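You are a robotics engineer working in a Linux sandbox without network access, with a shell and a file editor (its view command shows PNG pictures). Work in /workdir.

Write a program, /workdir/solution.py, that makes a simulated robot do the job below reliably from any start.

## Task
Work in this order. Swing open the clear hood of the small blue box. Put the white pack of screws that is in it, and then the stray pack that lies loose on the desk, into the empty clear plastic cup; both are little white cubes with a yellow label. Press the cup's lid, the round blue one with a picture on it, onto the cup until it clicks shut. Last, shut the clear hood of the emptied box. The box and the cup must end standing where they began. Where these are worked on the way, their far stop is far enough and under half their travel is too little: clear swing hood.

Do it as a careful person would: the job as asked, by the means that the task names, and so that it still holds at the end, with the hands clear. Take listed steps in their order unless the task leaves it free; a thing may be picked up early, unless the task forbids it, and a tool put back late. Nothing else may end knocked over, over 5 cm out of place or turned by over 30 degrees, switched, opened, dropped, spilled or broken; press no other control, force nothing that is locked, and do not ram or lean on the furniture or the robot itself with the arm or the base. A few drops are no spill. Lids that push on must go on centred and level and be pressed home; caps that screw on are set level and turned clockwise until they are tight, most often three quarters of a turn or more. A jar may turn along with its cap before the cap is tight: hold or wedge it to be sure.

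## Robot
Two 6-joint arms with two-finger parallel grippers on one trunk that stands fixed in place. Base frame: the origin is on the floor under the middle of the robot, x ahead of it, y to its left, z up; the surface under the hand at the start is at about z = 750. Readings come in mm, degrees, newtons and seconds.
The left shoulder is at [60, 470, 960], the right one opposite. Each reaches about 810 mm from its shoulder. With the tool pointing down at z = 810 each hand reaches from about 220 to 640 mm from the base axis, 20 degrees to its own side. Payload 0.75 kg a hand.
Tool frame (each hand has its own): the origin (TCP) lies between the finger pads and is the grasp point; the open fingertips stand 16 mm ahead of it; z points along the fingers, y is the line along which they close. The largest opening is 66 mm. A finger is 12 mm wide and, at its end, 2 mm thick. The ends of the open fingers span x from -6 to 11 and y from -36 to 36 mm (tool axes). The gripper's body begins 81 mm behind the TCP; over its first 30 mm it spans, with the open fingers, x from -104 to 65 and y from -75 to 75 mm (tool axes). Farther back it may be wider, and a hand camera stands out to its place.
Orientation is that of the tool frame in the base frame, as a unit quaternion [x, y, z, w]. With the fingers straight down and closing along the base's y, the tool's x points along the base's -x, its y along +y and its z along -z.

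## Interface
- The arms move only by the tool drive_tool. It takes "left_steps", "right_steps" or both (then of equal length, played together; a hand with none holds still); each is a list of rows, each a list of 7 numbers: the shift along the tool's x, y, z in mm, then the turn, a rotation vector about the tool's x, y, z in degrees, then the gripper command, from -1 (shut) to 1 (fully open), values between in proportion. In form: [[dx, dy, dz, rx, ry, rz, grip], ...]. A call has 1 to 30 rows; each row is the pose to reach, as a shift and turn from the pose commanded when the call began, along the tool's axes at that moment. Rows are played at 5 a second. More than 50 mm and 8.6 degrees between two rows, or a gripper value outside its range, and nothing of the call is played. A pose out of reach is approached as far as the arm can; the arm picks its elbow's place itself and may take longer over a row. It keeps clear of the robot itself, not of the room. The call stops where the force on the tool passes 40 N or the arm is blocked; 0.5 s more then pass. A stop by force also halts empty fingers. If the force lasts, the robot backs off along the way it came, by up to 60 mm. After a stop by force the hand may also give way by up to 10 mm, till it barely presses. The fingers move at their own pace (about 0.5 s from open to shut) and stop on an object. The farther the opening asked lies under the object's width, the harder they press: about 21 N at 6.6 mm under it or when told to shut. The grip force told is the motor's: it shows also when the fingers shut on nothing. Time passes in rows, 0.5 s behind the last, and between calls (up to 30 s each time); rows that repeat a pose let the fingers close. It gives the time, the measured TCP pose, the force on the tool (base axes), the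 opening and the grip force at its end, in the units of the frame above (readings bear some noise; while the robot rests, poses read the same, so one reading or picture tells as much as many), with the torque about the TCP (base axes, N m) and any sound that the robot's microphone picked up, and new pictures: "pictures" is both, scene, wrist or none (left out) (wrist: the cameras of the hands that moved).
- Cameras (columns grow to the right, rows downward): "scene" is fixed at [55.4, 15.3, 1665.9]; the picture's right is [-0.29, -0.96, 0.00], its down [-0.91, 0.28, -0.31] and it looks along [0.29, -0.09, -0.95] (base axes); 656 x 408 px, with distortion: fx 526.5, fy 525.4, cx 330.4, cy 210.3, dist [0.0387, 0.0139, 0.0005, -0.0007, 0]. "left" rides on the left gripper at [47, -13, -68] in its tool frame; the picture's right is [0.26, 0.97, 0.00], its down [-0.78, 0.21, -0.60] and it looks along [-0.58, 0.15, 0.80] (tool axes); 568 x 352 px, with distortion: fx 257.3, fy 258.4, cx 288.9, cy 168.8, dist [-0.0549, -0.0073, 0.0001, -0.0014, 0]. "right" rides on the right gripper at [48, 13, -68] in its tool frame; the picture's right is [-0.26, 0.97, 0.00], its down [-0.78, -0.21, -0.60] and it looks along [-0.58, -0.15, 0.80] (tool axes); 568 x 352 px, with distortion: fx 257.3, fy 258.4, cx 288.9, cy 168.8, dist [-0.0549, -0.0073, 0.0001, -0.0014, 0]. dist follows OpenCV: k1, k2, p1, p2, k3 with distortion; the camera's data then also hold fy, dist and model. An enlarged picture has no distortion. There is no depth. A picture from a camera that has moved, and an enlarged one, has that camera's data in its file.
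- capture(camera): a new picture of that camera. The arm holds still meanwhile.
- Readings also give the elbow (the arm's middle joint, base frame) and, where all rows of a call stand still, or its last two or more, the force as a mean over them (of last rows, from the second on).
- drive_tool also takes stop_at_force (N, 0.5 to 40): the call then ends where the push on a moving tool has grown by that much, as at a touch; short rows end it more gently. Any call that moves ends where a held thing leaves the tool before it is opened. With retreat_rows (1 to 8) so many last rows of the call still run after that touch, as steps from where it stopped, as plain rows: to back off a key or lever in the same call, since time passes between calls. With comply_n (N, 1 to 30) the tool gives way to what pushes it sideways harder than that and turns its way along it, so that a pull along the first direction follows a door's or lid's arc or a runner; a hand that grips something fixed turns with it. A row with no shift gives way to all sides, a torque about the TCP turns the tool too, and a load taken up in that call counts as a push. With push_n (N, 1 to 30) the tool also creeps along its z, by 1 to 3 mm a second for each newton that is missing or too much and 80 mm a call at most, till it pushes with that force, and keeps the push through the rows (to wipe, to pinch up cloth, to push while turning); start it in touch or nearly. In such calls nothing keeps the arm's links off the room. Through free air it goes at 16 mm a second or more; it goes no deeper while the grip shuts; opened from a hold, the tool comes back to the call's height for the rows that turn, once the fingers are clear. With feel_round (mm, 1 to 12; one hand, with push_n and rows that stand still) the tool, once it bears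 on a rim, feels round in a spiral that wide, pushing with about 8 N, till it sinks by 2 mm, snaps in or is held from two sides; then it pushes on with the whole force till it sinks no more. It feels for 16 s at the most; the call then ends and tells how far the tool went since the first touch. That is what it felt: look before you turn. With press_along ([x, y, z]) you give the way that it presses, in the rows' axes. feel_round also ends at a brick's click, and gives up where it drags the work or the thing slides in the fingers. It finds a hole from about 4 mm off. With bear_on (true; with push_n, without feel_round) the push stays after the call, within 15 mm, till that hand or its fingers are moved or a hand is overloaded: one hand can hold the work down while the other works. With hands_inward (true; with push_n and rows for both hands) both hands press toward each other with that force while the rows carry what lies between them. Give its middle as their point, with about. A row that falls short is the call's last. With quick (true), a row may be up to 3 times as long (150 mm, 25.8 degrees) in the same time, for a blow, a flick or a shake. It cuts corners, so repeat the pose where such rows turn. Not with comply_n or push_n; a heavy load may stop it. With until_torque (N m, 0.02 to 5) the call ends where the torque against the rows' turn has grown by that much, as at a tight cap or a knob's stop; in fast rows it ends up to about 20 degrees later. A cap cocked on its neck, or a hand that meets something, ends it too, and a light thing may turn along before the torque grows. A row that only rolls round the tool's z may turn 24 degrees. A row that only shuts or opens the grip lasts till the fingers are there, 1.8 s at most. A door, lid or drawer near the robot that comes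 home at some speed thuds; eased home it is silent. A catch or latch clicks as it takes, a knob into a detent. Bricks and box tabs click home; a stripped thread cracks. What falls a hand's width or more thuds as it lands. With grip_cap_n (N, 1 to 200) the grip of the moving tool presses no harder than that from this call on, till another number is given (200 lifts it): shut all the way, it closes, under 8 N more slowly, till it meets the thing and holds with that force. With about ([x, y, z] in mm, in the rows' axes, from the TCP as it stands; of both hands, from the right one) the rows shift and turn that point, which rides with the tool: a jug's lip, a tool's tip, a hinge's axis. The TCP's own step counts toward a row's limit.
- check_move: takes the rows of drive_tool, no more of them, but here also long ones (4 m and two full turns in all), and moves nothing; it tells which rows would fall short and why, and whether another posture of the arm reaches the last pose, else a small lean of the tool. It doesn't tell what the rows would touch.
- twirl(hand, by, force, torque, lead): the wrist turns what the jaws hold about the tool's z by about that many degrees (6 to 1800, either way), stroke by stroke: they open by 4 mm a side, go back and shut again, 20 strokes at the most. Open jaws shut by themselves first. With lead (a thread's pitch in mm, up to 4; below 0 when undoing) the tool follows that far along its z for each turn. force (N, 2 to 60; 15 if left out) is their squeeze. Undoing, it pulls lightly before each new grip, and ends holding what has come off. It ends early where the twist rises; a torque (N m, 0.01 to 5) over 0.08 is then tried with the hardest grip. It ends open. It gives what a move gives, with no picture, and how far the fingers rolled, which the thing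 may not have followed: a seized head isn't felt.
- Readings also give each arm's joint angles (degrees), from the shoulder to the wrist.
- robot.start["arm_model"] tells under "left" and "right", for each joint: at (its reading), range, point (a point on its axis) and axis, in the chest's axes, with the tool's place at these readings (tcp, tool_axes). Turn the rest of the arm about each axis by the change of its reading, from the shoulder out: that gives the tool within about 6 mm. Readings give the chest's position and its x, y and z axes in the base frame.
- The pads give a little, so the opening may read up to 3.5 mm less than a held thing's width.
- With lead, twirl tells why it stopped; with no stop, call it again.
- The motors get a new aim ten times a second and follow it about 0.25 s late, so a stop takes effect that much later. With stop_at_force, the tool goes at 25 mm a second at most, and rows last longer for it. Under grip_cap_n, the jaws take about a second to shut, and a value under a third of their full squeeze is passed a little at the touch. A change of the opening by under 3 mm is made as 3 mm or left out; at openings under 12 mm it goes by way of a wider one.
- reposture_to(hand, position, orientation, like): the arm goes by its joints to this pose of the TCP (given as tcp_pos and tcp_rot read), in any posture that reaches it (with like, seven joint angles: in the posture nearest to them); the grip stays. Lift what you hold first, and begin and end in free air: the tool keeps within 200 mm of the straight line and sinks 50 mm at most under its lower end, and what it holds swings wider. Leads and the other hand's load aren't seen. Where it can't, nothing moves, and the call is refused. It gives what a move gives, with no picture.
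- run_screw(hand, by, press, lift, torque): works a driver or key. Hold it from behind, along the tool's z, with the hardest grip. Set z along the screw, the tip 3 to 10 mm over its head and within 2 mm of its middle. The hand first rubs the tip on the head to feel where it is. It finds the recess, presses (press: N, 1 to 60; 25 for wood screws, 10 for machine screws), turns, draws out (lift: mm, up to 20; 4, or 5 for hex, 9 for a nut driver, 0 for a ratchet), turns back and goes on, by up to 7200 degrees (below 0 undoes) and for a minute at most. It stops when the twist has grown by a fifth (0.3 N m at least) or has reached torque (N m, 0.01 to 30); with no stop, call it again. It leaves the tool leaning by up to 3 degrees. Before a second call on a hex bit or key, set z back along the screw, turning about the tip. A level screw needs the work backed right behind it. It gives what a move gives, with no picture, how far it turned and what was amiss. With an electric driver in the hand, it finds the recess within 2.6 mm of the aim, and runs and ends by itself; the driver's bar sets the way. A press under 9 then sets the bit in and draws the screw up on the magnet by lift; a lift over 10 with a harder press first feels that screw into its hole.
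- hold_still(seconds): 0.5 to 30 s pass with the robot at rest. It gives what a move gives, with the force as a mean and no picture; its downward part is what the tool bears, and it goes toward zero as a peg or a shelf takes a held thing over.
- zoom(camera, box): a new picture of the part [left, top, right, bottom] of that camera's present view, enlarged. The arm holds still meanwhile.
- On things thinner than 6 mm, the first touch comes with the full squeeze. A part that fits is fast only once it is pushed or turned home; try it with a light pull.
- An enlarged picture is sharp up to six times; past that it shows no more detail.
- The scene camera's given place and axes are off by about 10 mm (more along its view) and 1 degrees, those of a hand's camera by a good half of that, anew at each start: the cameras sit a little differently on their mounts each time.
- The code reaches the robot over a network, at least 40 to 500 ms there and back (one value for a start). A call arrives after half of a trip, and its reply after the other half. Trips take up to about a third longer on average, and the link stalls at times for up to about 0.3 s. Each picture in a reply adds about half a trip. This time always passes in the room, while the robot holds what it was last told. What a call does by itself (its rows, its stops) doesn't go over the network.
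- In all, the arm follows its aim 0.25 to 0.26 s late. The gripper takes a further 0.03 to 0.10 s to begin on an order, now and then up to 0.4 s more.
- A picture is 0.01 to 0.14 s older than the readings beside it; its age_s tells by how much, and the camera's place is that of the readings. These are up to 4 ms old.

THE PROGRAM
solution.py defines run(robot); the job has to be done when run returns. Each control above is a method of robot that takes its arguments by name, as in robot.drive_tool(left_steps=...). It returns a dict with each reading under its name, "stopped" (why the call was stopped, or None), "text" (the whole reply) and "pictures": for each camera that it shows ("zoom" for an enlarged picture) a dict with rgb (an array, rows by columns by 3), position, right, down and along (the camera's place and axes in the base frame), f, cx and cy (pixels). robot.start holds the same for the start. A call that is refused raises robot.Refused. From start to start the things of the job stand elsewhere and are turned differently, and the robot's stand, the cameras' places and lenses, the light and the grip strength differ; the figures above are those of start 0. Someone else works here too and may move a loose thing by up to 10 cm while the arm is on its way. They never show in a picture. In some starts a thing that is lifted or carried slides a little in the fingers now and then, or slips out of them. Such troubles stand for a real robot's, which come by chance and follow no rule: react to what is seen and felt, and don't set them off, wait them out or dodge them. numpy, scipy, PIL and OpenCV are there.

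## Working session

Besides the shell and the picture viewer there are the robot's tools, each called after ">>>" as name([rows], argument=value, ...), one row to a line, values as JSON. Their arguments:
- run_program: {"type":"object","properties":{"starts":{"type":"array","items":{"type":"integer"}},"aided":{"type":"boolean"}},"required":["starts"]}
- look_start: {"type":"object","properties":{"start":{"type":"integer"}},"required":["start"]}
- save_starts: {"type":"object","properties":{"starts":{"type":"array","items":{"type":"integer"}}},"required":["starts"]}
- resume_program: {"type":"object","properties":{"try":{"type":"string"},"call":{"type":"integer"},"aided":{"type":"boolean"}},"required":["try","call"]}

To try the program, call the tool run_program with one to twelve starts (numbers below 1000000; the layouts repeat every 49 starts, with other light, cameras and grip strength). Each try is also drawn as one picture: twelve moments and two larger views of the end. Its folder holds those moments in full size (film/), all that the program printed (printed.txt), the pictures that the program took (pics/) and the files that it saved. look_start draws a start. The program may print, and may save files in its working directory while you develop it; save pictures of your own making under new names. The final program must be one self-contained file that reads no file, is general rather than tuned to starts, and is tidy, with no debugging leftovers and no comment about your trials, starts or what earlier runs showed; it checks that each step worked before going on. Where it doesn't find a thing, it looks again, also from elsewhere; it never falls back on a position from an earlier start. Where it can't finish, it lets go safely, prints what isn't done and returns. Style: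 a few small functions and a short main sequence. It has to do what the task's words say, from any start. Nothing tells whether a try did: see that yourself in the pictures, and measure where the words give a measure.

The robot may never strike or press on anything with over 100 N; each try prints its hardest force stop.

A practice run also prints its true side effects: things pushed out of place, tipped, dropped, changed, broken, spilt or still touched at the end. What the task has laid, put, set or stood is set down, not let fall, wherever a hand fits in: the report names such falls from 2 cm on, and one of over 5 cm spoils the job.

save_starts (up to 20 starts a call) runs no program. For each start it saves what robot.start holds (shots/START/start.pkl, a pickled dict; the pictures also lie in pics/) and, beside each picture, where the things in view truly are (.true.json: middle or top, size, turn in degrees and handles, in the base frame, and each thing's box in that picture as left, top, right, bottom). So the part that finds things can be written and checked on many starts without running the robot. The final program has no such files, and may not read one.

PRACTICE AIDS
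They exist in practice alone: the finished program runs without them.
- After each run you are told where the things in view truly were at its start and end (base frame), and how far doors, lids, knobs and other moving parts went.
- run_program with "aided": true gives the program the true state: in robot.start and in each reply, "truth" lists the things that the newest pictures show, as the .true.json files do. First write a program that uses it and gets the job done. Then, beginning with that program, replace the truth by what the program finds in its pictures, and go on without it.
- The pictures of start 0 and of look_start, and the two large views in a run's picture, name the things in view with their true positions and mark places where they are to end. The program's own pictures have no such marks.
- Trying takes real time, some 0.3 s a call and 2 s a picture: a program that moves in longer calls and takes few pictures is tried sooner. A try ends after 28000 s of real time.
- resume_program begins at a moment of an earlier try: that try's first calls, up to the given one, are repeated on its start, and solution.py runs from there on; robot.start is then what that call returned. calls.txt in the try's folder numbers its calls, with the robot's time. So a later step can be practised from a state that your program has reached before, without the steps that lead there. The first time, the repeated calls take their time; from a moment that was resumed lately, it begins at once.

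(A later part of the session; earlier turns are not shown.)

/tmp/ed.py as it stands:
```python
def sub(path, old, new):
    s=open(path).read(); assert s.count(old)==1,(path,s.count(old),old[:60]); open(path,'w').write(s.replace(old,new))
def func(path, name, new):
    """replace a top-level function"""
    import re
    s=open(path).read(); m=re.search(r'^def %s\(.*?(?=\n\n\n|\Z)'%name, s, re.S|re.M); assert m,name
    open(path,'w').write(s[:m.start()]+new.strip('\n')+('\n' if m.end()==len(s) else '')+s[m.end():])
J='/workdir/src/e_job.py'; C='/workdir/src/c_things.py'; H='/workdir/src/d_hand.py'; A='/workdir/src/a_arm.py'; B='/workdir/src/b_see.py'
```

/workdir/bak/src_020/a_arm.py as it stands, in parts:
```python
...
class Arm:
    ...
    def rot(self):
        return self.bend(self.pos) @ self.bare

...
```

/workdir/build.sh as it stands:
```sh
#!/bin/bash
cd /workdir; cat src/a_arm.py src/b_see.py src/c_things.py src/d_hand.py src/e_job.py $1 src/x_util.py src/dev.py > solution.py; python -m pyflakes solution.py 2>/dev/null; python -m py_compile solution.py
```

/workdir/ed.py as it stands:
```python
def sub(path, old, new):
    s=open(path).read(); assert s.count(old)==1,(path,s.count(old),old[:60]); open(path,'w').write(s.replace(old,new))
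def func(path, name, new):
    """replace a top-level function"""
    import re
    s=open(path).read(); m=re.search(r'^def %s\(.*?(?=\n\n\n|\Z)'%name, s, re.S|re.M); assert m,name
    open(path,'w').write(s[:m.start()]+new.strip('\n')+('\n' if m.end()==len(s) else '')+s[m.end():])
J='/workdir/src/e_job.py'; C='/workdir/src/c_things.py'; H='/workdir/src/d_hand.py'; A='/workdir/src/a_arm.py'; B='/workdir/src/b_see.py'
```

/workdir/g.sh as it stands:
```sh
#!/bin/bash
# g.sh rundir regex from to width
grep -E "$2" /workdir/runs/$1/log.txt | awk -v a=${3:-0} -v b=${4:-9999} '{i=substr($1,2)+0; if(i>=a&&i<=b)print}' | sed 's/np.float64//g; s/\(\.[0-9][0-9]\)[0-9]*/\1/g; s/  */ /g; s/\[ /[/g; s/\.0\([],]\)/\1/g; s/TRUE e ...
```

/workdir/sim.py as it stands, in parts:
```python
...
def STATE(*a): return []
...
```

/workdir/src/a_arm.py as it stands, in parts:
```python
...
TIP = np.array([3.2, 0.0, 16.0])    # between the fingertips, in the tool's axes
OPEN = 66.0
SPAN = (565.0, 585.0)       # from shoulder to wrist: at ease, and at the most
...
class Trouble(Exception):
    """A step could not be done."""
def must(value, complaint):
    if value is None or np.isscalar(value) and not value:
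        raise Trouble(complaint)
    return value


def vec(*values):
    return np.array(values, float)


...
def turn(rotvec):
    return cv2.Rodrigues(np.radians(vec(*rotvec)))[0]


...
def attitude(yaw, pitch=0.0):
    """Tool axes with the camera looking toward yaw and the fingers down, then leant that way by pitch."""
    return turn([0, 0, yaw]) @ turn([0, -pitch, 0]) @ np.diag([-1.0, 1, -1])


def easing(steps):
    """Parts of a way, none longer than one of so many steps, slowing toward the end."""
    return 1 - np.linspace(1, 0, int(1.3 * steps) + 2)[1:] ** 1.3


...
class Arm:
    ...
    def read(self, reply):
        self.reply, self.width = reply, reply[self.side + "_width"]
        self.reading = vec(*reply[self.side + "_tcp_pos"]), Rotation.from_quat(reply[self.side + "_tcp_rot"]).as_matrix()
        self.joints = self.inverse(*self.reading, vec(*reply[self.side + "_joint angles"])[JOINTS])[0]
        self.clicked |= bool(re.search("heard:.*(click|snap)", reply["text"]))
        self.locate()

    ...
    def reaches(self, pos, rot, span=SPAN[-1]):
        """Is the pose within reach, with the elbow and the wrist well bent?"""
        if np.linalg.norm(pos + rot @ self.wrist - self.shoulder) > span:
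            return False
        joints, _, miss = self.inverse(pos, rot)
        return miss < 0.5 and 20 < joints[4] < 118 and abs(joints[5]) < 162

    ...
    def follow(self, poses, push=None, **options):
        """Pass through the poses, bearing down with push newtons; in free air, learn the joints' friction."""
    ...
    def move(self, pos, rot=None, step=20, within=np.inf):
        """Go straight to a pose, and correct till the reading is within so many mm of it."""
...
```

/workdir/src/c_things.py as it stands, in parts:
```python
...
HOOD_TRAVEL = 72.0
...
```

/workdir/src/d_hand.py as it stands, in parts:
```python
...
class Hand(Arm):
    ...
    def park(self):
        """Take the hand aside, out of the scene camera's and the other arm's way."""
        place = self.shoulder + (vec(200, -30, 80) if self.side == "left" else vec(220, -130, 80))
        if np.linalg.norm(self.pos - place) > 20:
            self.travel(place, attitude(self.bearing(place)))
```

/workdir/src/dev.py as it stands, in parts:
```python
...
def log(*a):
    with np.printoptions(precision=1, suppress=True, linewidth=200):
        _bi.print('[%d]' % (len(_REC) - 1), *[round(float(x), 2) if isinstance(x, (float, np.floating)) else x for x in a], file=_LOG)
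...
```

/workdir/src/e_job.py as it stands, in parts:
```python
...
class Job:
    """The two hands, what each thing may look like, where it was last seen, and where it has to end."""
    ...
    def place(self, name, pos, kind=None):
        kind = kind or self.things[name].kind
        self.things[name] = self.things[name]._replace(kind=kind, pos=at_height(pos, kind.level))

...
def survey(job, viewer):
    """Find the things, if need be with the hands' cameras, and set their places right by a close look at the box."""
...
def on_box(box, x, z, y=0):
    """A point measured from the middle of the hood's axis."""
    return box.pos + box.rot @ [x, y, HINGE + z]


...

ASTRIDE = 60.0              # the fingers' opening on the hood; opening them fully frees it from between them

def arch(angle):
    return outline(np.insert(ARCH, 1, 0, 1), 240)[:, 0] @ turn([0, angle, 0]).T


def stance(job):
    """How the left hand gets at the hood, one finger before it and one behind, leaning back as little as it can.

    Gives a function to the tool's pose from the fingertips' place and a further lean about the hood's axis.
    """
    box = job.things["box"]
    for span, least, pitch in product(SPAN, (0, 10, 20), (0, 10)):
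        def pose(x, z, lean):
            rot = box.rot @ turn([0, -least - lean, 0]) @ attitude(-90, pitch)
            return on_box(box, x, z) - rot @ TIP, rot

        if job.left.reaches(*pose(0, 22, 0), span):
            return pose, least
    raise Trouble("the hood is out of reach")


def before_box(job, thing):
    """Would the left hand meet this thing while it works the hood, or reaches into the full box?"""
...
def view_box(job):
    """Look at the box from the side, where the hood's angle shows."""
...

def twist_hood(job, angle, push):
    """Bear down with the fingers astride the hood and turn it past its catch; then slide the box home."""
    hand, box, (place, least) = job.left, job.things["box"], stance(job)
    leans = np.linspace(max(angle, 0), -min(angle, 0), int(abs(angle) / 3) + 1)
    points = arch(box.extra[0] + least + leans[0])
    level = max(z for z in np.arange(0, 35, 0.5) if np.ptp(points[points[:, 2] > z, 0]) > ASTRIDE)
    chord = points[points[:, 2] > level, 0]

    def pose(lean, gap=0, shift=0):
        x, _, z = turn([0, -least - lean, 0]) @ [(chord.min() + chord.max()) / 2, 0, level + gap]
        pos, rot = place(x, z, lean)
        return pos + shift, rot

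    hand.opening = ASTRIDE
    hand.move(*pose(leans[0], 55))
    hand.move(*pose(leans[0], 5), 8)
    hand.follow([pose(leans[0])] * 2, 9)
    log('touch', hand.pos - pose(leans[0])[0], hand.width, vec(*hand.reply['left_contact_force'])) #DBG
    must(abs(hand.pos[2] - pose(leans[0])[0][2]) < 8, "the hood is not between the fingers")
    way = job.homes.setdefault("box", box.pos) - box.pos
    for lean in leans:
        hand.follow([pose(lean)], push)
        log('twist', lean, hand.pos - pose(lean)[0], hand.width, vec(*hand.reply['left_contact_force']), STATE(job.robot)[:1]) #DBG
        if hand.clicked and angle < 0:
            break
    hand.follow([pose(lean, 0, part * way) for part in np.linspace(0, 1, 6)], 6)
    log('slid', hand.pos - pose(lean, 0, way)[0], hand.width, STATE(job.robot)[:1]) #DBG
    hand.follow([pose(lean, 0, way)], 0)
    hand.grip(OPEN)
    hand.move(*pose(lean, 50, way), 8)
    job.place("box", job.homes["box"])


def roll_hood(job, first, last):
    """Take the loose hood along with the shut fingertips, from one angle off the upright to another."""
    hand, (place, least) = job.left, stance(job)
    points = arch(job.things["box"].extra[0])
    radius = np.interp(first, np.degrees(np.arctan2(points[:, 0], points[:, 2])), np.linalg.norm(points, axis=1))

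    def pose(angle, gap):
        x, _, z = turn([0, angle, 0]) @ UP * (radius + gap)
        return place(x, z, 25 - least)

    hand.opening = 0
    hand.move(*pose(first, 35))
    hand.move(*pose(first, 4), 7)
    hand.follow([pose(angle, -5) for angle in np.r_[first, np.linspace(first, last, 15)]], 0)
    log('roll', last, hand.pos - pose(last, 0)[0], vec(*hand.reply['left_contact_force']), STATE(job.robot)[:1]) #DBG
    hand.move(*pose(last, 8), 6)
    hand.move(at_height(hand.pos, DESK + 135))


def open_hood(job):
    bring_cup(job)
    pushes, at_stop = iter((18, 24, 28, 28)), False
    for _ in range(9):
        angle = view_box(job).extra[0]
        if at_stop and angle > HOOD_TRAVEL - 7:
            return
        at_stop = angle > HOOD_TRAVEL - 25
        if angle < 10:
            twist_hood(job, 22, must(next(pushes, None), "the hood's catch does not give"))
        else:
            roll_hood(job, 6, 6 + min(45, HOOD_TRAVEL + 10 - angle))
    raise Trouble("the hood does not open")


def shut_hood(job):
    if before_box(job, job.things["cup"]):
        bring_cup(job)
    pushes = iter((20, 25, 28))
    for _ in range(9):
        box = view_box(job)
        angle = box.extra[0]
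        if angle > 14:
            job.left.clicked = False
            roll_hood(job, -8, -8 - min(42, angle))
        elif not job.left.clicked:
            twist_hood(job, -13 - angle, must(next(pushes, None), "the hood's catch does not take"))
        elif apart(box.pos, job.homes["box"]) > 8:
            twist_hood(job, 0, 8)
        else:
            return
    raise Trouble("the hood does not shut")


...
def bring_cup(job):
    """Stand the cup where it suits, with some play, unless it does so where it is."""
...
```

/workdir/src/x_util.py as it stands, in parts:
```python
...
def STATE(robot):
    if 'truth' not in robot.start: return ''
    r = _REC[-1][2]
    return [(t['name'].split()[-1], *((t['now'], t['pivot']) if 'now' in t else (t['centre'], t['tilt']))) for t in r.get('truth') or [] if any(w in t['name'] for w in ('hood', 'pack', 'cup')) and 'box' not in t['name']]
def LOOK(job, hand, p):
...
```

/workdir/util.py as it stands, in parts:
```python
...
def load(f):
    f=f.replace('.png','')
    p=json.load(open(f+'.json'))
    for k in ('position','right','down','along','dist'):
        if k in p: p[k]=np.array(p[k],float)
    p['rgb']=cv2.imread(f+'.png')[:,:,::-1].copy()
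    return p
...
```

```bash
cd /workdir && for s in 45 8; do ./g.sh 024_start$s "touch|twist|slid|TROUBLE|SOUND" 0 130 100 | sed "s/('hood',//"; done
```

```text
[41] touch [0.3 -0.1 -0.9] 60.8 [-0.8 -2.9 12.1]
[42] twist 22.0 [-0.1 0.4 -1.1] 61.0 [7.1 -8.6 9.7] [ 0.1, [422, 76, 788])]
[43] twist 18.86 [-0.4 1.2 -1.4] 60.9 [-8.7 9.2 16.6] [ 1.4, [421, 76, 788])]
[44] twist 15.71 [0.3 1.3 -2.6] 61.8 [-7.6 10.2 16.2] [ 6.5, [421, 76, 788])]
[45] twist 12.57 [0.5 1.4 -2.8] 61.8 [-7.5 10.1 15.3] [ 9.8, [421, 76, 788])]
[46] twist 9.43 [0.7 1.5 -2.9] 61.8 [-7.1 9. 16.4] [ 13.2, [421, 76, 788])]
[47] twist 6.29 [0.4 1.9 -3.1] 61.8 [-7.7 9.5 15.9] [ 16.2, [421, 76, 788])]
[48] twist 3.14 [0.5 2.1 -3.3] 61.8 [-7.8 9.2 15.2] [ 19.5, [421, 76, 788])]
[49] twist 0.0 [0.4 2. -3.5] 61.8 [-8.7 10.5 15.9] [ 22.7, [421, 76, 788])]
[50] slid [0.1 1.8 -3.2] 61.9 [ 22.8, [420, 76, 788])]
[94] touch [-1.2 1.9 -3.2] 60.9 [6.6 -5.4 13.6]
[95] twist 0.0 [-1.2 1.9 -3.2] 60.9 [6.8 -8.1 9.3] [ 9.1, [421, 72, 788])]
[96] twist 3.31 [-1.5 2. -3.1] 61.0 [14.9 -15. 10. ] [ 5.7, [421, 72, 788])]
[97] twist 6.61 [-2.1 2.6 -4.2] 61.9 [12.2 -14.3 10.6] [ 5.3, [420, 72, 788])]
[98] twist 9.92 [-2.2 2.7 -4.4] 62.2 [12.3 -14. 10.1] [ 3.6, [420, 72, 788])]
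[99] twist 13.22 [-1.8 2.9 -4.4] 61.9 [10.6 -13.2 10.1] [ 1.8, [420, 73, 788])]
[100] SOUND heard: click
[100] twist 16.53 [-2. 2.7 -4.2] 62.1 [10.5 -13.8 10.2] [ -0, [420, 72, 788])]
[101] slid [-0.7 0.7 -3.2] 61.6 [ -0, [419, 75, 788])]
[111] touch [-1.3 1. -1.4] 60.6 [-5.5 5.8 12.9]
[112] twist 22.0 [-1.4 1.2 -1.3] 60.8 [9.6 -15.3 8.9] [ 0, [416, 75, 788])]
[113] twist 18.86 [-1. 1.8 -2.3] 61.0 [-10.8 13. 18.8] [ 1.3, [416, 75, 788])]
[114] twist 15.71 [-0.3 1.6 -3.4] 61.9 [-9.4 10.6 16.6] [ 6.2, [416, 75, 788])]
[115] twist 12.57 [-0.3 2. -3.3] 61.9 [-8.8 11.3 16.2] [ 9.2, [416, 75, 788])]
[116] twist 9.43 [0.1 2.2 -3.6] 61.9 [-10.2 9.9 17.1] [ 12.7, [416, 75, 788])]
[117] twist 6.29 [0.2 2.3 -3.9] 61.9 [-10. 11.9 16.8] [ 15.9, [416, 75, 788])]
[118] twist 3.14 [0.3 2.3 -4.3] 61.9 [-9.5 11.9 16.3] [ 19.1, [416, 75, 788])]
[119] twist 0.0 [0.4 2.5 -4.4] 61.9 [-9.3 11.5 15.2] [ 22.5, [416, 75, 788])]
[120] slid [-1.5 -0.2 -4.1] 61.9 [ 22.5, [418, 74, 788])]
[41] touch [-1. -1.1 0.6] 60.8 [1.1 -0.8 11.4]
[42] twist 22.0 [-1. -0.9 -0.2] 61.2 [3.3 -3.5 19.2] [ 0.2, [521, 125, 788])]
[43] twist 18.86 [-0.6 -0.4 -1. ] 61.6 [-9.4 5. 15.3] [ 0.3, [521, 125, 788])]
[44] twist 15.71 [-0.5 0.4 -2.4] 62.8 [-8. 5.4 15.2] [ 4.9, [521, 125, 788])]
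[45] twist 12.57 [0.2 0.6 -2.7] 62.8 [-8.6 6.2 15.6] [ 8.3, [521, 125, 788])]
[46] twist 9.43 [0.2 0.6 -2.9] 62.8 [-11.4 7.8 17.1] [ 11.5, [521, 125, 788])]
[47] twist 6.29 [0.5 1. -3.2] 62.8 [-10.2 7.3 15.4] [ 14.7, [521, 125, 788])]
[48] twist 3.14 [0.4 0.8 -3.7] 62.8 [-12.3 9.5 16.5] [ 18.1, [520, 125, 788])]
[49] twist 0.0 [0.4 1. -4. ] 62.8 [-12.3 9.5 15.7] [ 21.3, [520, 125, 788])]
[50] slid [-0.6 1.8 -3.8] 62.8 [ 21.2, [519, 126, 788])]
[51] TROUBLE the left arm was stopped: stopped in row 2 (left hand): the held thing left the tool; t
[125] touch [-0.8 1.4 -2.8] 61.2 [16.9 -15.7 13.4]
[126] twist 0.0 [-0.9 1.5 -2.8] 61.2 [16.8 -15.4 11.4] [ 14.9, [521, 123, 788])]
[127] twist 3.32 [-1.5 1.7 -2.8] 61.2 [16.2 -13.6 10.2] [ 11.4, [521, 123, 788])]
[128] twist 6.64 [-2.2 1.5 -2.4] 61.2 [14. -12.2 11.2] [ 8, [521, 123, 788])]
[129] twist 9.96 [-2.3 0.9 -2.5] 61.6 [13.7 -13.6 11.3] [ 4.9, [521, 123, 788])]
[130] twist 13.28 [-3.2 1. -2.9] 62.0 [9.5 -9.4 10.3] [ 2.3, [521, 123, 788])]
```

```bash
cd /workdir && ./g.sh 024_start14 "touch|twist|slid|TROUBLE|SOUND|roll" 0 260 100 | sed "s/('hood',//; s/the left arm was stopped: stopped in//" | awk '/twist/{n++; if(n%2==0)next} {print}'; echo; ./g.sh 024_start18 "touch|twist|slid|TROUBLE|SOUND" 100 260 100 | sed "s/('hood',//; s/the left arm was stopped: stopped in//" | grep -B3 TROUBLE
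```

```text
[41] touch [-2.8 -0.3 -0. ] 61.2 [-2.6 2.3 14.5]
[42] twist 22.0 [-2.1 -0.6 0.1] 61.6 [-14.7 15.2 22.7] [ 0.2, [523, 24, 788])]
[44] twist 15.71 [-2.5 -1.1 0.2] 61.4 [-15.5 14.3 20. ] [ 0.2, [523, 24, 788])]
[46] twist 9.43 [-2.1 -2.1 1.5] 61.0 [-16. 15.7 20.1] [ 0.2, [524, 24, 788])]
[48] twist 3.14 [-2.4 -3. 3.5] 60.4 [-20.8 17.2 20.5] [ 0.3, [526, 23, 788])]
[50] slid [-2.1 -3.8 4.4] 60.4 [ 0.2, [528, 22, 788])]
[58] touch [-2.8 -0.8 0.2] 61.2 [0.6 -3.7 13.2]
[59] twist 22.0 [-1.7 -0.8 -0.4] 61.8 [-1.4 -3.1 25.9] [ 0.2, [529, 22, 788])]
[61] twist 15.71 [-3.4 -1.1 0.7] 61.8 [-16.9 15.9 24.9] [ 0.2, [529, 22, 788])]
[63] twist 9.43 [-2.4 -1.2 1.6] 61.4 [-17.5 17.4 24.1] [ 0.2, [529, 22, 788])]
[65] twist 3.14 [-1.8 -0.6 -1.6] 62.5 [-15.8 15.6 23.3] [ 14.9, [525, 23, 788])]
[67] TROUBLE  row 5 (left hand): the held thing left the tool; t
[107] roll 51 [-3.1 -0.6 -0.5] [-18.1 18.3 1.5] [ 68.8, [517, 22, 788])]
[116] roll 17.34 [-1.2 -2.1 1. ] [-19.4 20. 3. ] [ 72, [517, 20, 788])]
[127] roll -50 [3.4 0.2 -5.4] [16.1 -20.3 -3. ] [ 19.5, [526, 19, 788])]
[134] roll -27.88 [4.8 -1.5 1.1] [18.5 -20.3 -1.6] [ 5.5, [526, 19, 788])]
[141] touch [-0.8 0.7 -0.1] 61.0 [-4. 4.1 12.5]
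[142] twist 0.0 [-0.6 0.8 -0.4] 61.2 [-13.7 14.5 19.1] [ 12.4, [523, 20, 788])]
[144] twist 6.61 [-2.1 0.7 -0. ] 61.4 [15.5 -17. 12.5] [ 5.8, [523, 20, 788])]
[146] twist 13.23 [-3. -0. -0.5] 61.4 [10.4 -13.7 12.4] [ 4.1, [523, 20, 788])]
[148] twist 19.84 [-4.5 -1. -0.4] 60.6 [5.2 -11.2 12.8] [ 3.6, [524, 20, 788])]
[149] TROUBLE  row 4 (left hand): the held thing left the tool; 
[189] touch [-1.1 -0.5 -0.6] 60.8 [-18.5 16.7 10.3]
[191] twist 3.35 [-1.3 -1. -1.1] 61.4 [12.1 -13.1 15. ] [ 12.4, [527, 20, 788])]
[193] twist 10.05 [-2. -1.6 -0.7] 61.4 [11.2 -13.8 15.5] [ 5.5, [527, 20, 788])]
[195] TROUBLE  row 5 (left hand): the held thing left the tool; 
[235] touch [-1.6 -1.2 0.4] 60.6 [-0.6 -1.4 11.3]
[236] twist 0.0 [-1.7 -0.9 0.1] 61.0 [4.7 -7.1 21.5] [ 14, [523, 22, 788])]
[238] twist 6.15 [-2.4 -1.1 -0.2] 61.2 [11.4 -14.3 16. ] [ 8.2, [523, 22, 788])]
[240] twist 12.3 [-3. -1.8 -0.2] 61.6 [9.5 -13.7 16.6] [ 4, [523, 22, 788])]
[242] twist 18.45 [-4.5 -3. -0.3] 61.4 [2.6 -6.7 13.8] [ 3.5, [524, 22, 788])]
[243] SOUND heard: click
[243] TROUBLE  row 2 (left hand): the held thing left the tool; 

[131] twist 16.79 [-3.4 -0.7 -1.9] 62.3 [0.5 -4.4 21. ] [ 0.8, [475, 23, 788])]
[132] SOUND heard: click
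[132] twist 20.15 [-4.2 -0.7 -1.4] 61.2 [3.9 -9.1 10.1] [ -0, [476, 23, 788])]
[133] TROUBLE  row 7 (left hand): the held thing left the tool; 
--
[177] twist 18.86 [-3.4 -0.2 -0.9] 61.6 [-5.4 6.6 9.4] [ 0.1, [483, 26, 788])]
[178] twist 15.71 [-2.6 -0.3 -0.5] 61.6 [-11.2 13.2 17.9] [ 0.3, [483, 26, 788])]
[179] twist 12.57 [-2.2 -0.5 -0.1] 61.6 [-12. 14.1 18.3] [ 0.3, [483, 26, 788])]
[180] TROUBLE  row 2 (left hand): the force on the tool passed i
```

```bash
cd /workdir && python - <<'E'
exec(open('/tmp/ed.py').read())
sub(J,'''    for span, least, pitch in product(SPAN, (0, 10, 20), (0, 10)):''','''    for span, (least, pitch) in product(SPAN, STANCES):''')
sub(J,'''ASTRIDE = 60.0 ''','''STANCES = [(0, 0), (0, 10), (10, 0), (10, 10), (10, 20), (20, 10), (20, 20)]    # lean about the hood's axis, and pitch
ASTRIDE = 60.0 ''')
s=open(J).read(); i=s.index('    for lean in leans:\n'); j=s.index('    job.place("box", job.homes["box"])')
open(J,'w').write(s[:i]+'''    with suppress(Trouble):
        for lean in leans:
            hand.follow([pose(lean)], push)
            log('twist', lean, hand.pos - pose(lean)[0], hand.width, vec(*hand.reply['left_contact_force']), STATE(job.robot)[:1]) #DBG
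            if hand.clicked and angle < 0:
                break
        hand.follow([pose(lean, 0, part * way) for part in np.linspace(0, 1, 6)], 6)
        log('slid', hand.pos - pose(lean, 0, way)[0], hand.width, STATE(job.robot)[:1]) #DBG
    hand.opening = OPEN
    hand.follow([(hand.pos, hand.rot)] * 2, 0)
    hand.move(hand.pos - 50 * hand.rot[:, 2], step=8)
'''+s[j:])
E
cat > x8.py <<'E'

def run(robot):
    job = Job(robot); job.left.park(); job.right.park(); survey(job, scene_views)
    G = globals(); G['SPAN'] = (585., 590.)
    def ang():
        b = view_box(job); s = STATE(robot)[0]; job.things['box'] = b._replace(extra=vec(s[1])); return s[1]
    for astride, st in VARIANTS:
        G['ASTRIDE'], G['STANCES'], res = astride, [st], []
        for push in (10, 14, 18, 22, 26, 30):
            ang(); twist_hood(job, 13, push); a = ang(); res.append('%d:%.0f' % (push, a))
            if a > 3: break
        res.append('|')
        for push in (10, 14, 18, 22, 26, 30):
            if a < 1: break
            if a > 8: roll_hood(job, -8, -8 - a - 3); a = ang()
            job.left.clicked = False
            twist_hood(job, -15 - a, push); a = ang(); res.append('%d:%.0f' % (push, a))
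        log('RESULT', astride, st, ' '.join(res), STATE(robot)[0][2])
        if a > 1: break
VARIANTS = [(60, (20, 10)), (60, (10, 20)), (63, (20, 10)), (63, (10, 20)), (56, (10, 20)), (66, (10, 20)), (66, (20, 10))]
E
./build.sh x8.py
```

```text
(no output)
```

>>> run_program(starts=[14], aided=true)

```text
start 14: the program ran to its end; ended at 831 s after 505 calls; force stops 1, the hardest at 40 N; side effects: hood box was pushed out of place; hood box lid is still touched; spare screws does not stay where it was left; picture: runs/025_start14/film.png
truly, at the start (base frame, mm): clear swing hood middle [518.0, 25.0, 803.0], turned to -0.0 degrees (shut 0.0, open 72.0); sealed pack of screws middle [517.0, 25.0, 765.0], turned -90.0 degrees; clear water cup middle [446.0, -169.0, 795.0], turned -120.0 degrees; sealed pack of screws middle [307.0, -135.0, 761.0], turned -130.0 degrees; blue bottle cap middle [588.0, 229.0, 1061.0], turned -50.0 degrees; blue cup lid middle [480.0, -300.0, 863.0], turned -90.0 degrees; large water bottle middle [588.0, 229.0, 907.0], turned -50.0 degrees; blue swing-hood box middle [529.0, 25.0, 772.0], turned -90.0 degrees; white talc bottle middle [480.0, -300.0, 803.0], turned -90.0 degrees; loudspeaker module middle [584.0, -218.0, 755.0], turned -87.0 degrees; red precision screwdriver middle [659.0, -96.0, 754.0], turned -131.0 degrees
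truly, at the end (base frame, mm): clear swing hood middle [473.0, 42.0, 871.0], turned to 10.8 degrees (shut 0.0, open 72.0); sealed pack of screws middle [469.0, 35.0, 828.0], turned -72.0 degrees; clear water cup middle [446.0, -169.0, 795.0], turned -120.0 degrees; sealed pack of screws middle [307.0, -135.0, 761.0], turned -130.0 degrees; blue swing-hood box middle [486.0, 55.0, 845.0], turned -72.0 degrees; large water bottle middle [588.0, 229.0, 907.0], turned -50.0 degrees; red precision screwdriver middle [659.0, -96.0, 754.0], turned -131.0 degrees; small black screwdriver middle [704.0, -7.0, 753.0], turned 58.0 degrees; blue bottle cap middle [588.0, 229.0, 1061.0], turned -50.0 degrees; blue pry stick middle [723.0, -35.0, 753.0], turned -120.0 degrees; clear tool bag middle [725.0, -31.0, 755.0]; steel wristwatch middle [782.0, 12.0, 899.0], turned -62.0 degrees; loudspeaker module middle [584.0, -218.0, 755.0], turned -87.0 degrees; white phone battery middle [633.0, -196.0, 755.0], turned -87.0 degrees; opened grey phone middle [647.0, -195.0, 753.0], turned -87.0 degrees; blue cup lid middle [480.0, -300.0, 863.0], turned -90.0 degrees
truly, parts that move: clear swing hood turns from 0 (shut) to 72 (open) degrees: -0 at the start, -0 to 17.7 on the way, 10.8 at the end; warmer switch slides from 0 (shut) to 16 (open) mm: -0 at the start, -0 to -0 on the way, -0 at the end; watch bracelet end turns from 0 (shut) to 100 (open) degrees: -0 at the start, -0 to -0 on the way, -0 at the end
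olution.py", line 1224, in run
    ang(); twist_hood(job, 13, push); a = ang(); res.append('%d:%.0f' % (push, a))
                                          ~~~^^
  File "solution.py", line 1220, in ang
    b = view_box(job); s = STATE(robot)[0]; job.things['box'] = b._replace(extra=vec(s[1])); return s[1]
  File "solution.py", line 839, in view_box
    box = job.see(hand, "box", 45 if fresh else 30)
  File "solution.py", line 618, in see
    self.things[name] = must(sight, f"the {name} is not where it was")
                        ~~~~^^^^^^^^^^^^^^^^^^^^^^^^^^^^^^^^^^^^^^^^^^
  File "solution.py", line 33, in must
    raise Trouble(complaint)
<run_path>.Trouble: the box is not where it was
```

```bash
cd /workdir && ./g.sh 025_start14 "RESULT|STOPPED" 0 9999 110
```

```text
[76] STOPPED stopped in row 2 (left hand): the force on the tool passed its limit at 40 N (the readings are fr
[93] STOPPED stopped in row 2 (left hand): the held thing left the tool; the commanded pose is now the measure
[109] STOPPED stopped in row 6 (left hand): the held thing left the tool; the commanded pose is now the measur
[113] RESULT 60 (20, 10) 10:-0 14:-0 18:14 | 10:6 14:-0 [531, 26, 788]
[177] STOPPED stopped in row 4 (left hand): the held thing left the tool; the commanded pose is now the measur
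[181] RESULT 60 (10, 20) 10:-0 14:12 | 10:6 14:-0 [519, 29, 788]
[189] STOPPED stopped in row 2 (left hand): the held thing left the tool; the commanded pose is now the measur
[230] STOPPED stopped in row 2 (left hand): the held thing left the tool; the commanded pose is now the measur
[241] STOPPED stopped in row 2 (left hand): the held thing left the tool; the commanded pose is now the measur
[259] RESULT 63 (20, 10) 10:-0 14:-0 18:-0 22:-0 26:6 | 10:-0 [521, 30, 788]
[319] STOPPED stopped in row 2 (left hand): the held thing left the tool; the commanded pose is now the measur
[333] STOPPED stopped in row 2 (left hand): the held thing left the tool; the commanded pose is now the measur
[337] RESULT 63 (10, 20) 10:-0 14:-0 18:9 | 10:8 14:-0 [512, 32, 788]
[378] STOPPED stopped in row 6 (left hand): the held thing left the tool; the commanded pose is now the measur
[395] STOPPED stopped in row 6 (left hand): the held thing left the tool; the commanded pose is now the measur
[414] STOPPED stopped in row 2 (left hand): the held thing left the tool; the commanded pose is now the measur
[452] STOPPED stopped in row 7 (left hand): the held thing left the tool; the commanded pose is now the measur
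[471] RESULT 56 (10, 20) 10:-0 14:-0 18:-0 22:12 | 10:12 14:7 18:7 22:-0 [521, 27, 788]
```

```bash
cd /workdir; ./g.sh 025_start14 "touch|twist|slid|STOPPED|SOUND" 66 181 92 | sed "s/('hood',//; s/stopped in row//" | cut -c1-88; ./g.sh 025_start14 "touch|twist|slid|STOPPED|SOUND" 472 505 92 | sed "s/('hood',//"
```

```text
[71] touch [-0.8 0.2 1. ] 61.0 [0.9 -3.6 14. ]
[72] twist 13.0 [-0.4 -0. 0.8] 61.2 [-7.8 6.3 21.6] [ 0.3, [532, 25, 788])]
[73] twist 9.75 [-1.3 -0.2 1.5] 61.0 [-18.1 17.2 20.1] [ 0.3, [532, 25, 788])]
[74] twist 6.5 [-0.9 -1. 2.6] 60.8 [-18.4 17.5 20.7] [ 0.3, [534, 24, 788])]
[75] twist 3.25 [-1.7 -1.4 3.7] 60.6 [-20. 18.3 19.9] [ 0.3, [534, 24, 788])]
[76] STOPPED  2 (left hand): the force on the tool passed its limit at 40 N (t
[90] touch [-0.7 -0.1 0.5] 61.0 [2.6 -3. 14.2]
[91] twist 0.0 [-0.6 -0.2 0.4] 61.0 [7.1 -9.8 15.4] [ 11.5, [529, 24, 788])]
[92] twist 3.45 [-1. -0.3 0.8] 61.0 [18.6 -20.5 2.9] [ 8.3, [529, 24, 788])]
[93] STOPPED  2 (left hand): the held thing left the tool; the commanded pose 
[100] touch [-1.4 -0.2 0.6] 61.0 [12.7 -14.1 16.8]
[101] twist 0.0 [-1.2 -0.3 0.7] 61.0 [-11.2 9.9 17.3] [ 12.4, [529, 24, 788])]
[102] twist 3.06 [-1.4 0. 0.7] 61.2 [18.8 -19.8 7.7] [ 9.3, [529, 24, 788])]
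[103] twist 6.11 [-1.7 -0.1 0.9] 61.2 [16.1 -18.6 7.4] [ 6.1, [529, 24, 788])]
[104] twist 9.17 [-1.8 -0. 1.2] 61.0 [12.5 -15.1 6.7] [ 4.8, [529, 24, 788])]
[105] twist 12.23 [-2.5 0. 0.9] 61.2 [14.1 -17.4 7.2] [ 4.5, [529, 24, 788])]
[106] twist 15.29 [-2.5 0.1 0.8] 61.0 [12.1 -16.4 7.7] [ 4.3, [529, 24, 788])]
[107] twist 18.34 [-3.4 -0.5 0.9] 61.0 [10.2 -15.2 7.1] [ 4.1, [530, 24, 788])]
[108] SOUND heard: click
[108] twist 21.4 [-2.2 -0.3 0.5] 61.0 [4.4 -7.6 17.3] [ 0.1, [531, 24, 788])]
[109] STOPPED  6 (left hand): the held thing left the tool; the commanded pose
[118] touch [-0.5 -0.5 0.9] 60.6 [12.7 -10.3 15.8]
[119] twist 13.0 [-0.5 -0.6 0.9] 60.8 [-12. 11.3 11.7] [ 0.1, [531, 26, 788])]
[120] twist 9.75 [-0.5 -0.6 0.4] 61.0 [-15. 11.5 11.2] [ 0.2, [531, 26, 788])]
[121] twist 6.5 [-0.7 -0.5 0.7] 61.0 [-15.8 12.5 12.7] [ 0.2, [531, 26, 788])]
[122] twist 3.25 [-0.8 -0.7 1. ] 60.8 [-16.9 13.2 12.3] [ 0.2, [531, 26, 788])]
[123] twist 0.0 [-0.5 -0.7 1.1] 61.2 [-18.5 15. 12.4] [ 0.3, [531, 26, 788])]
[124] slid [2.7 2.3 1.3] 61.0 [ -0, [525, 27, 788])]
[133] touch [-0.7 0.1 0.7] 61.0 [2.2 -4.6 16.5]
[134] twist 13.0 [-0.6 -0. 0.7] 61.0 [-15.2 14. 17.6] [ 0, [524, 27, 788])]
[135] twist 9.75 [-0.6 -0.4 -0.2] 61.6 [-14.5 13.5 15.7] [ 0.2, [524, 27, 788])]
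[136] twist 6.5 [-0.6 -0.4 -0.3] 61.6 [-15.8 13.7 15.3] [ 0.3, [524, 26, 788])]
[137] twist 3.25 [-0.4 -0.6 -0.2] 61.8 [-17.2 13.5 15.3] [ 0.3, [524, 26, 788])]
[138] twist 0.0 [0.4 -0.9 -0.4] 61.9 [-15.6 13.6 15.5] [ 5.1, [524, 26, 788])]
[139] slid [3.3 2.2 -0.6] 61.9 [ 4.9, [524, 26, 788])]
[153] touch [-1.1 -0.1 -0.5] 61.0 [-7.6 5.1 12.7]
[154] twist 0.0 [-0.9 -0.2 -0.5] 61.0 [-1.9 2.4 14.3] [ 13.2, [518, 27, 788])]
[155] twist 3.01 [-1.6 -0.3 -0.1] 61.0 [19.5 -16.6 4.2] [ 10, [518, 27, 788])]
[156] twist 6.03 [-1.7 -0.4 -0.1] 61.0 [16.7 -15.7 4.6] [ 7, [517, 27, 788])]
[157] twist 9.04 [-2. -0.6 0.4] 61.0 [16.8 -16.6 4.2] [ 4.7, [517, 27, 788])]
[158] twist 12.06 [-2.6 -0.5 1.3] 60.6 [15.7 -15.2 5.3] [ 4.3, [517, 28, 788])]
[159] twist 15.07 [-2.4 -0.5 1.3] 61.4 [13.1 -14. 5.6] [ 4.1, [517, 27, 788])]
[160] twist 18.09 [-2.7 -0.8 1.9] 61.0 [12.5 -13. 5. ] [ 4, [517, 27, 788])]
[161] twist 21.1 [-2.9 -1.8 2.7] 61.4 [9.9 -13. 5.5] [ 3.7, [517, 27, 789])]
[162] slid [-1.8 -0.2 2.2] 61.6 [ 3.5, [519, 26, 789])]
[169] touch [-0.1 -0.5 -0.9] 61.2 [8.4 -8.1 12.7]
[170] twist 0.0 [-1.2 0.9 -0.7] 61.2 [10.2 -8.9 4.7] [ 10.4, [515, 29, 788])]
[171] twist 3.43 [-1.8 0.8 -0.9] 61.2 [15.6 -12.8 9.8] [ 6.8, [515, 29, 788])]
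[172] twist 6.87 [-2.4 0.9 -0.4] 61.2 [14.9 -12.9 9.9] [ 4.2, [514, 29, 788])]
[173] twist 10.3 [-2.2 0.3 0.2] 61.2 [12.9 -13.3 8.7] [ 4, [514, 29, 788])]
[174] twist 13.73 [-2.5 -0. 0.7] 61.0 [13.6 -13.2 8.6] [ 3.8, [514, 29, 788])]
[175] twist 17.17 [-2.5 -0.3 1.4] 61.2 [13.5 -12.4 8.7] [ 3.7, [514, 29, 788])]
[176] SOUND heard: click
[176] twist 20.6 [-2.5 -0.5 2.2] 61.2 [10.3 -12.4 7.6] [ -0, [515, 29, 790])]
[177] STOPPED  4 (left hand): the held thing left the tool; the commanded pose
[476] touch [-1.3 -0.8 1.1] 65.9 [5.7 -7.7 13.3]
[477] twist 13.0 [-1. -0.9 1. ] 65.9 [-11.3 9.5 14.5] [ 0.1, [521, 26, 788])]
[478] twist 9.75 [-0.5 -0.7 0.6] 65.9 [-14.7 14.1 13.5] [ 0.3, [522, 26, 788])]
[479] twist 6.5 [-0.3 -0.4 0.8] 65.9 [-11. 9.3 11.2] [ 0.2, [522, 26, 788])]
[480] twist 3.25 [-0. -0.6 1. ] 65.9 [-15.3 12.3 11.4] [ 0.2, [522, 26, 788])]
[481] twist 0.0 [0.4 -0.6 1.6] 65.9 [-15.8 13.4 11.6] [ 0.2, [522, 26, 788])]
[482] slid [1.7 0.1 1.4] 65.9 [ 0.2, [522, 26, 788])]
[493] touch [-1.5 0. 0.9] 65.9 [6.6 -8.7 17.1]
[494] twist 13.0 [-1.3 -0. 0.9] 65.9 [-6.5 5. 18.5] [ 0.1, [520, 28, 788])]
[495] twist 9.75 [-0.4 -0.2 0. ] 66.1 [-16.6 13.7 16.6] [ 0.3, [521, 28, 788])]
[496] twist 6.5 [0.1 -0.2 0.2] 66.1 [-13.6 13.4 15.8] [ 4.1, [521, 28, 788])]
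[497] twist 3.25 [0.5 0.3 -0.2] 66.1 [-14.4 11.9 14.3] [ 7.1, [521, 28, 788])]
[498] twist 0.0 [0.7 0.3 -0.3] 66.1 [-15.2 13.6 14.7] [ 10.7, [521, 28, 788])]
[499] slid [0.8 2.5 -0.3] 66.1 [ 10.9, [521, 28, 788])]
```

```bash
cd /workdir && cat > /tmp/t.py <<'E'
import pickle,numpy as np
from scipy.spatial.transform import Rotation as Ro
R=pickle.load(open('runs/025_start14/rec.pkl','rb'))
np.set_printoptions(precision=2,suppress=True)
for rng in (range(100,109),range(153,162),range(169,177),range(133,139)):
    r0=Ro.from_quat(R[rng[0]][2]['left_tcp_rot']); cmd=Ro.identity()
    for i in rng[1:]:
        n,k,r=R[i]; cmd=cmd*Ro.from_rotvec(k['left_steps'][-1][3:6],degrees=True)
        c=(r0*cmd*r0.inv()).as_rotvec(degrees=True); m=(Ro.from_quat(r['left_tcp_rot'])*r0.inv()).as_rotvec(degrees=True)
        T={t['name']:t for t in r['truth']}
        print(i,'cmd %.1f read %.1f'%(c[1],m[1]),'M',r['left_moment'],'hood',T['clear swing hood']['now'],'tilt',T['blue swing-hood box']['tilt'])
    print()
E
python /tmp/t.py
```

```text
101 cmd -0.1 read 0.0 M [0.33, 0.23, 0.06] hood 12.4 tilt 0
102 cmd -4.1 read -3.2 M [0.25, 0.11, 0.08] hood 9.3 tilt 0
103 cmd -7.3 read -6.4 M [0.32, 0.13, 0.02] hood 6.1 tilt 0
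104 cmd -10.4 read -9.3 M [0.08, 0.15, -0.02] hood 4.8 tilt 0
105 cmd -13.6 read -12.5 M [0.29, 0.27, 0.15] hood 4.5 tilt 0
106 cmd -16.9 read -15.4 M [0.29, 0.28, 0.19] hood 4.3 tilt 0
107 cmd -20.1 read -19.0 M [0.28, 0.3, 0.26] hood 4.1 tilt 0
108 cmd -21.9 read -22.5 M [0.34, -0.25, 0.35] hood 0.1 tilt 0

154 cmd -0.1 read 0.2 M [0.26, 0.22, -0.05] hood 13.2 tilt 0
155 cmd -4.6 read -3.0 M [0.2, 0.24, -0.09] hood 10.0 tilt 0
156 cmd -7.7 read -6.0 M [0.25, 0.27, -0.05] hood 7.0 tilt 0
157 cmd -10.7 read -8.9 M [0.19, 0.41, -0.01] hood 4.7 tilt 1
158 cmd -13.7 read -11.9 M [0.22, 0.53, 0.05] hood 4.3 tilt 1
159 cmd -16.8 read -14.9 M [0.22, 0.56, 0.11] hood 4.1 tilt 1
160 cmd -19.9 read -18.1 M [0.24, 0.53, 0.15] hood 4.0 tilt 1
161 cmd -23.0 read -21.0 M [0.29, 0.57, 0.16] hood 3.7 tilt 3

170 cmd -1.0 read 0.2 M [-0.36, -0.44, 0.03] hood 10.4 tilt 0
171 cmd -4.8 read -3.4 M [0.26, 0.32, -0.14] hood 6.8 tilt 0
172 cmd -8.3 read -6.7 M [0.23, 0.53, -0.08] hood 4.2 tilt 1
173 cmd -11.7 read -9.8 M [0.25, 0.57, 0.05] hood 4.0 tilt 1
174 cmd -15.2 read -13.8 M [0.25, 0.59, 0.09] hood 3.8 tilt 1
175 cmd -18.7 read -16.8 M [0.24, 0.56, 0.12] hood 3.7 tilt 1
176 cmd -22.3 read -20.8 M [0.14, 0.42, 0.15] hood -0.0 tilt 3

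134 cmd 0.5 read 0.1 M [-0.18, -0.58, -0.03] hood 0.0 tilt 0
135 cmd 3.7 read 2.9 M [-0.16, -0.85, 0.05] hood 0.2 tilt 0
136 cmd 7.0 read 6.4 M [-0.14, -0.89, 0.08] hood 0.3 tilt 0
137 cmd 10.3 read 9.3 M [-0.12, -1.02, 0.09] hood 0.3 tilt 0
138 cmd 13.6 read 13.4 M [-0.14, -0.43, -0.08] hood 5.1 tilt 0
```

```bash
cd /workdir && python - <<'E'
exec(open('/tmp/ed.py').read())
func(J,'stance','''
def stance(job):
    """How the left hand gets at the hood, one finger before it and one behind; the less it leans, the better they hold.

    Gives a function to the tool's pose from the fingertips' place and their lean, and the least lean.
    """
    box = job.things["box"]
    for least, pitch in ((0, 0), (0, 10), (10, 0), (10, 10), (10, 20), (20, 20)):
        def pose(x, z, lean):
            rot = box.rot @ turn([0, -lean, 0]) @ attitude(-90, pitch)
            return on_box(box, x, z) - rot @ TIP, rot

        if job.left.reaches(*pose(0, 22, least), SPAN[0] + pitch / 2):
            return pose, least
    raise Trouble("the hood is out of reach")
''')
s=open(J).read(); i=s.index('STANCES = '); j=s.index('ASTRIDE = '); open(J,'w').write(s[:i]+s[j:])
sub(J,'''    box = job.things["box"]
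    poses = [stance(job)[0](-8, 14, lean) for lean in (0, 22)]''','''    box, (place, least) = job.things["box"], stance(job)
    poses = [place(-8, 14, lean) for lean in (least, least + 22)]''')
sub(J,'place(x, z, 25 - least)','place(x, z, 25)')
sub(J,'hand, (place, least) = job.left, stance(job)','hand, place = job.left, stance(job)[0]')
func(J,'twist_hood','''
def twist_hood(job, angle, push):
    """Bear down with the fingers astride the hood, slide the box home, and turn the hood past its catch."""
    hand, box, (place, least) = job.left, job.things["box"], stance(job)
    leans = least + np.linspace(max(angle, 0), -min(angle, 0), int(abs(angle) / 3) + 1)
    points = arch(box.extra[0] + leans[0])
    level = max(z for z in np.arange(0, 35, 0.5) if np.ptp(points[points[:, 2] > z, 0]) > ASTRIDE)
    chord = points[points[:, 2] > level, 0]

    def pose(lean, gap=0, shift=0):
        x, _, z = turn([0, -lean, 0]) @ [(chord.min() + chord.max()) / 2, 0, level + gap]
        pos, rot = place(x, z, lean)
        return pos + shift, rot

    hand.opening = ASTRIDE
    hand.move(*pose(leans[0], 55))
    hand.move(*pose(leans[0], 5), 8)
    hand.follow([pose(leans[0])] * 2, 10)
    log('touch', least, hand.pos - pose(leans[0])[0], hand.width, vec(*hand.reply['left_contact_force'])) #DBG
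    must(abs(hand.pos[2] - pose(leans[0])[0][2]) < 8, "the hood is not between the fingers")
    way = job.homes.setdefault("box", box.pos) - box.pos
    with suppress(Trouble):     # a catch that gives can stop the arm; the next look tells what came of it
        hand.follow([pose(leans[0], 0, part * way) for part in easing(np.linalg.norm(way) / 4)], 12)
        job.place("box", box.pos + way)
        for lean in leans:
            hand.follow([pose(lean, 0, way)], push)
            log('twist', lean, hand.pos - pose(lean, 0, way)[0], hand.width, vec(*hand.reply['left_contact_force']), STATE(job.robot)[:1]) #DBG
            if hand.clicked and angle < 0:
                break
    hand.opening = OPEN
    hand.follow([(hand.pos, hand.rot)] * 2, 0)
    hand.move(hand.pos - 50 * hand.rot[:, 2], step=8)
''')
func(J,'open_hood','''
def open_hood(job):
    bring_cup(job)
    pushes, at_stop = iter((18, 22, 26, 28, 28)), False
    for _ in range(10):
        angle = view_box(job).extra[0]
        if at_stop and angle > HOOD_TRAVEL - 7:
            return
        at_stop = angle > HOOD_TRAVEL - 25
        if angle < 9:
            twist_hood(job, 16, must(next(pushes, None), "the hood's catch does not give"))
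        else:
            roll_hood(job, 6, 6 + min(45, HOOD_TRAVEL + 10 - angle))
    raise Trouble("the hood does not open")
''')
func(J,'shut_hood','''
def shut_hood(job):
    if before_box(job, job.things["cup"]):
        bring_cup(job)
    pushes = iter((19, 23, 27))
    for _ in range(9):
        angle = view_box(job).extra[0]
        if job.left.clicked and angle < 8:
            return
        job.left.clicked = False
        if angle > 14:
            roll_hood(job, -8, -8 - min(42, angle))
        else:
            twist_hood(job, -16 - angle, must(next(pushes, None), "the hood's catch does not take"))
    raise Trouble("the hood does not shut")
''')
E
./build.sh; python sim.py 14 13 18 3 45 22 44 | cut -c1-200
```

```text
14 l:pack[-130.  -20.] Done. rows 1304 | 
13 l:pack[-130.  -80.] Done. rows 1285 | 
18 l:pack[-130.   -0.] Done. rows 1294 | 
3 l:pack[-170. -180.] Done. rows 1239 | elbow 35 lay/lay_lid/release
45 l:pack[-130.  -20.] Done. rows 1315 | 
22 cup95r10 l:pack[-170.  -40.] cup94r10late Done. rows 1567 | elbow 41 return_cup/cc/carry_cup
44 cup95r20 l:pack[-170.  -40.] cup95r20late Done. rows 1560 | 
```

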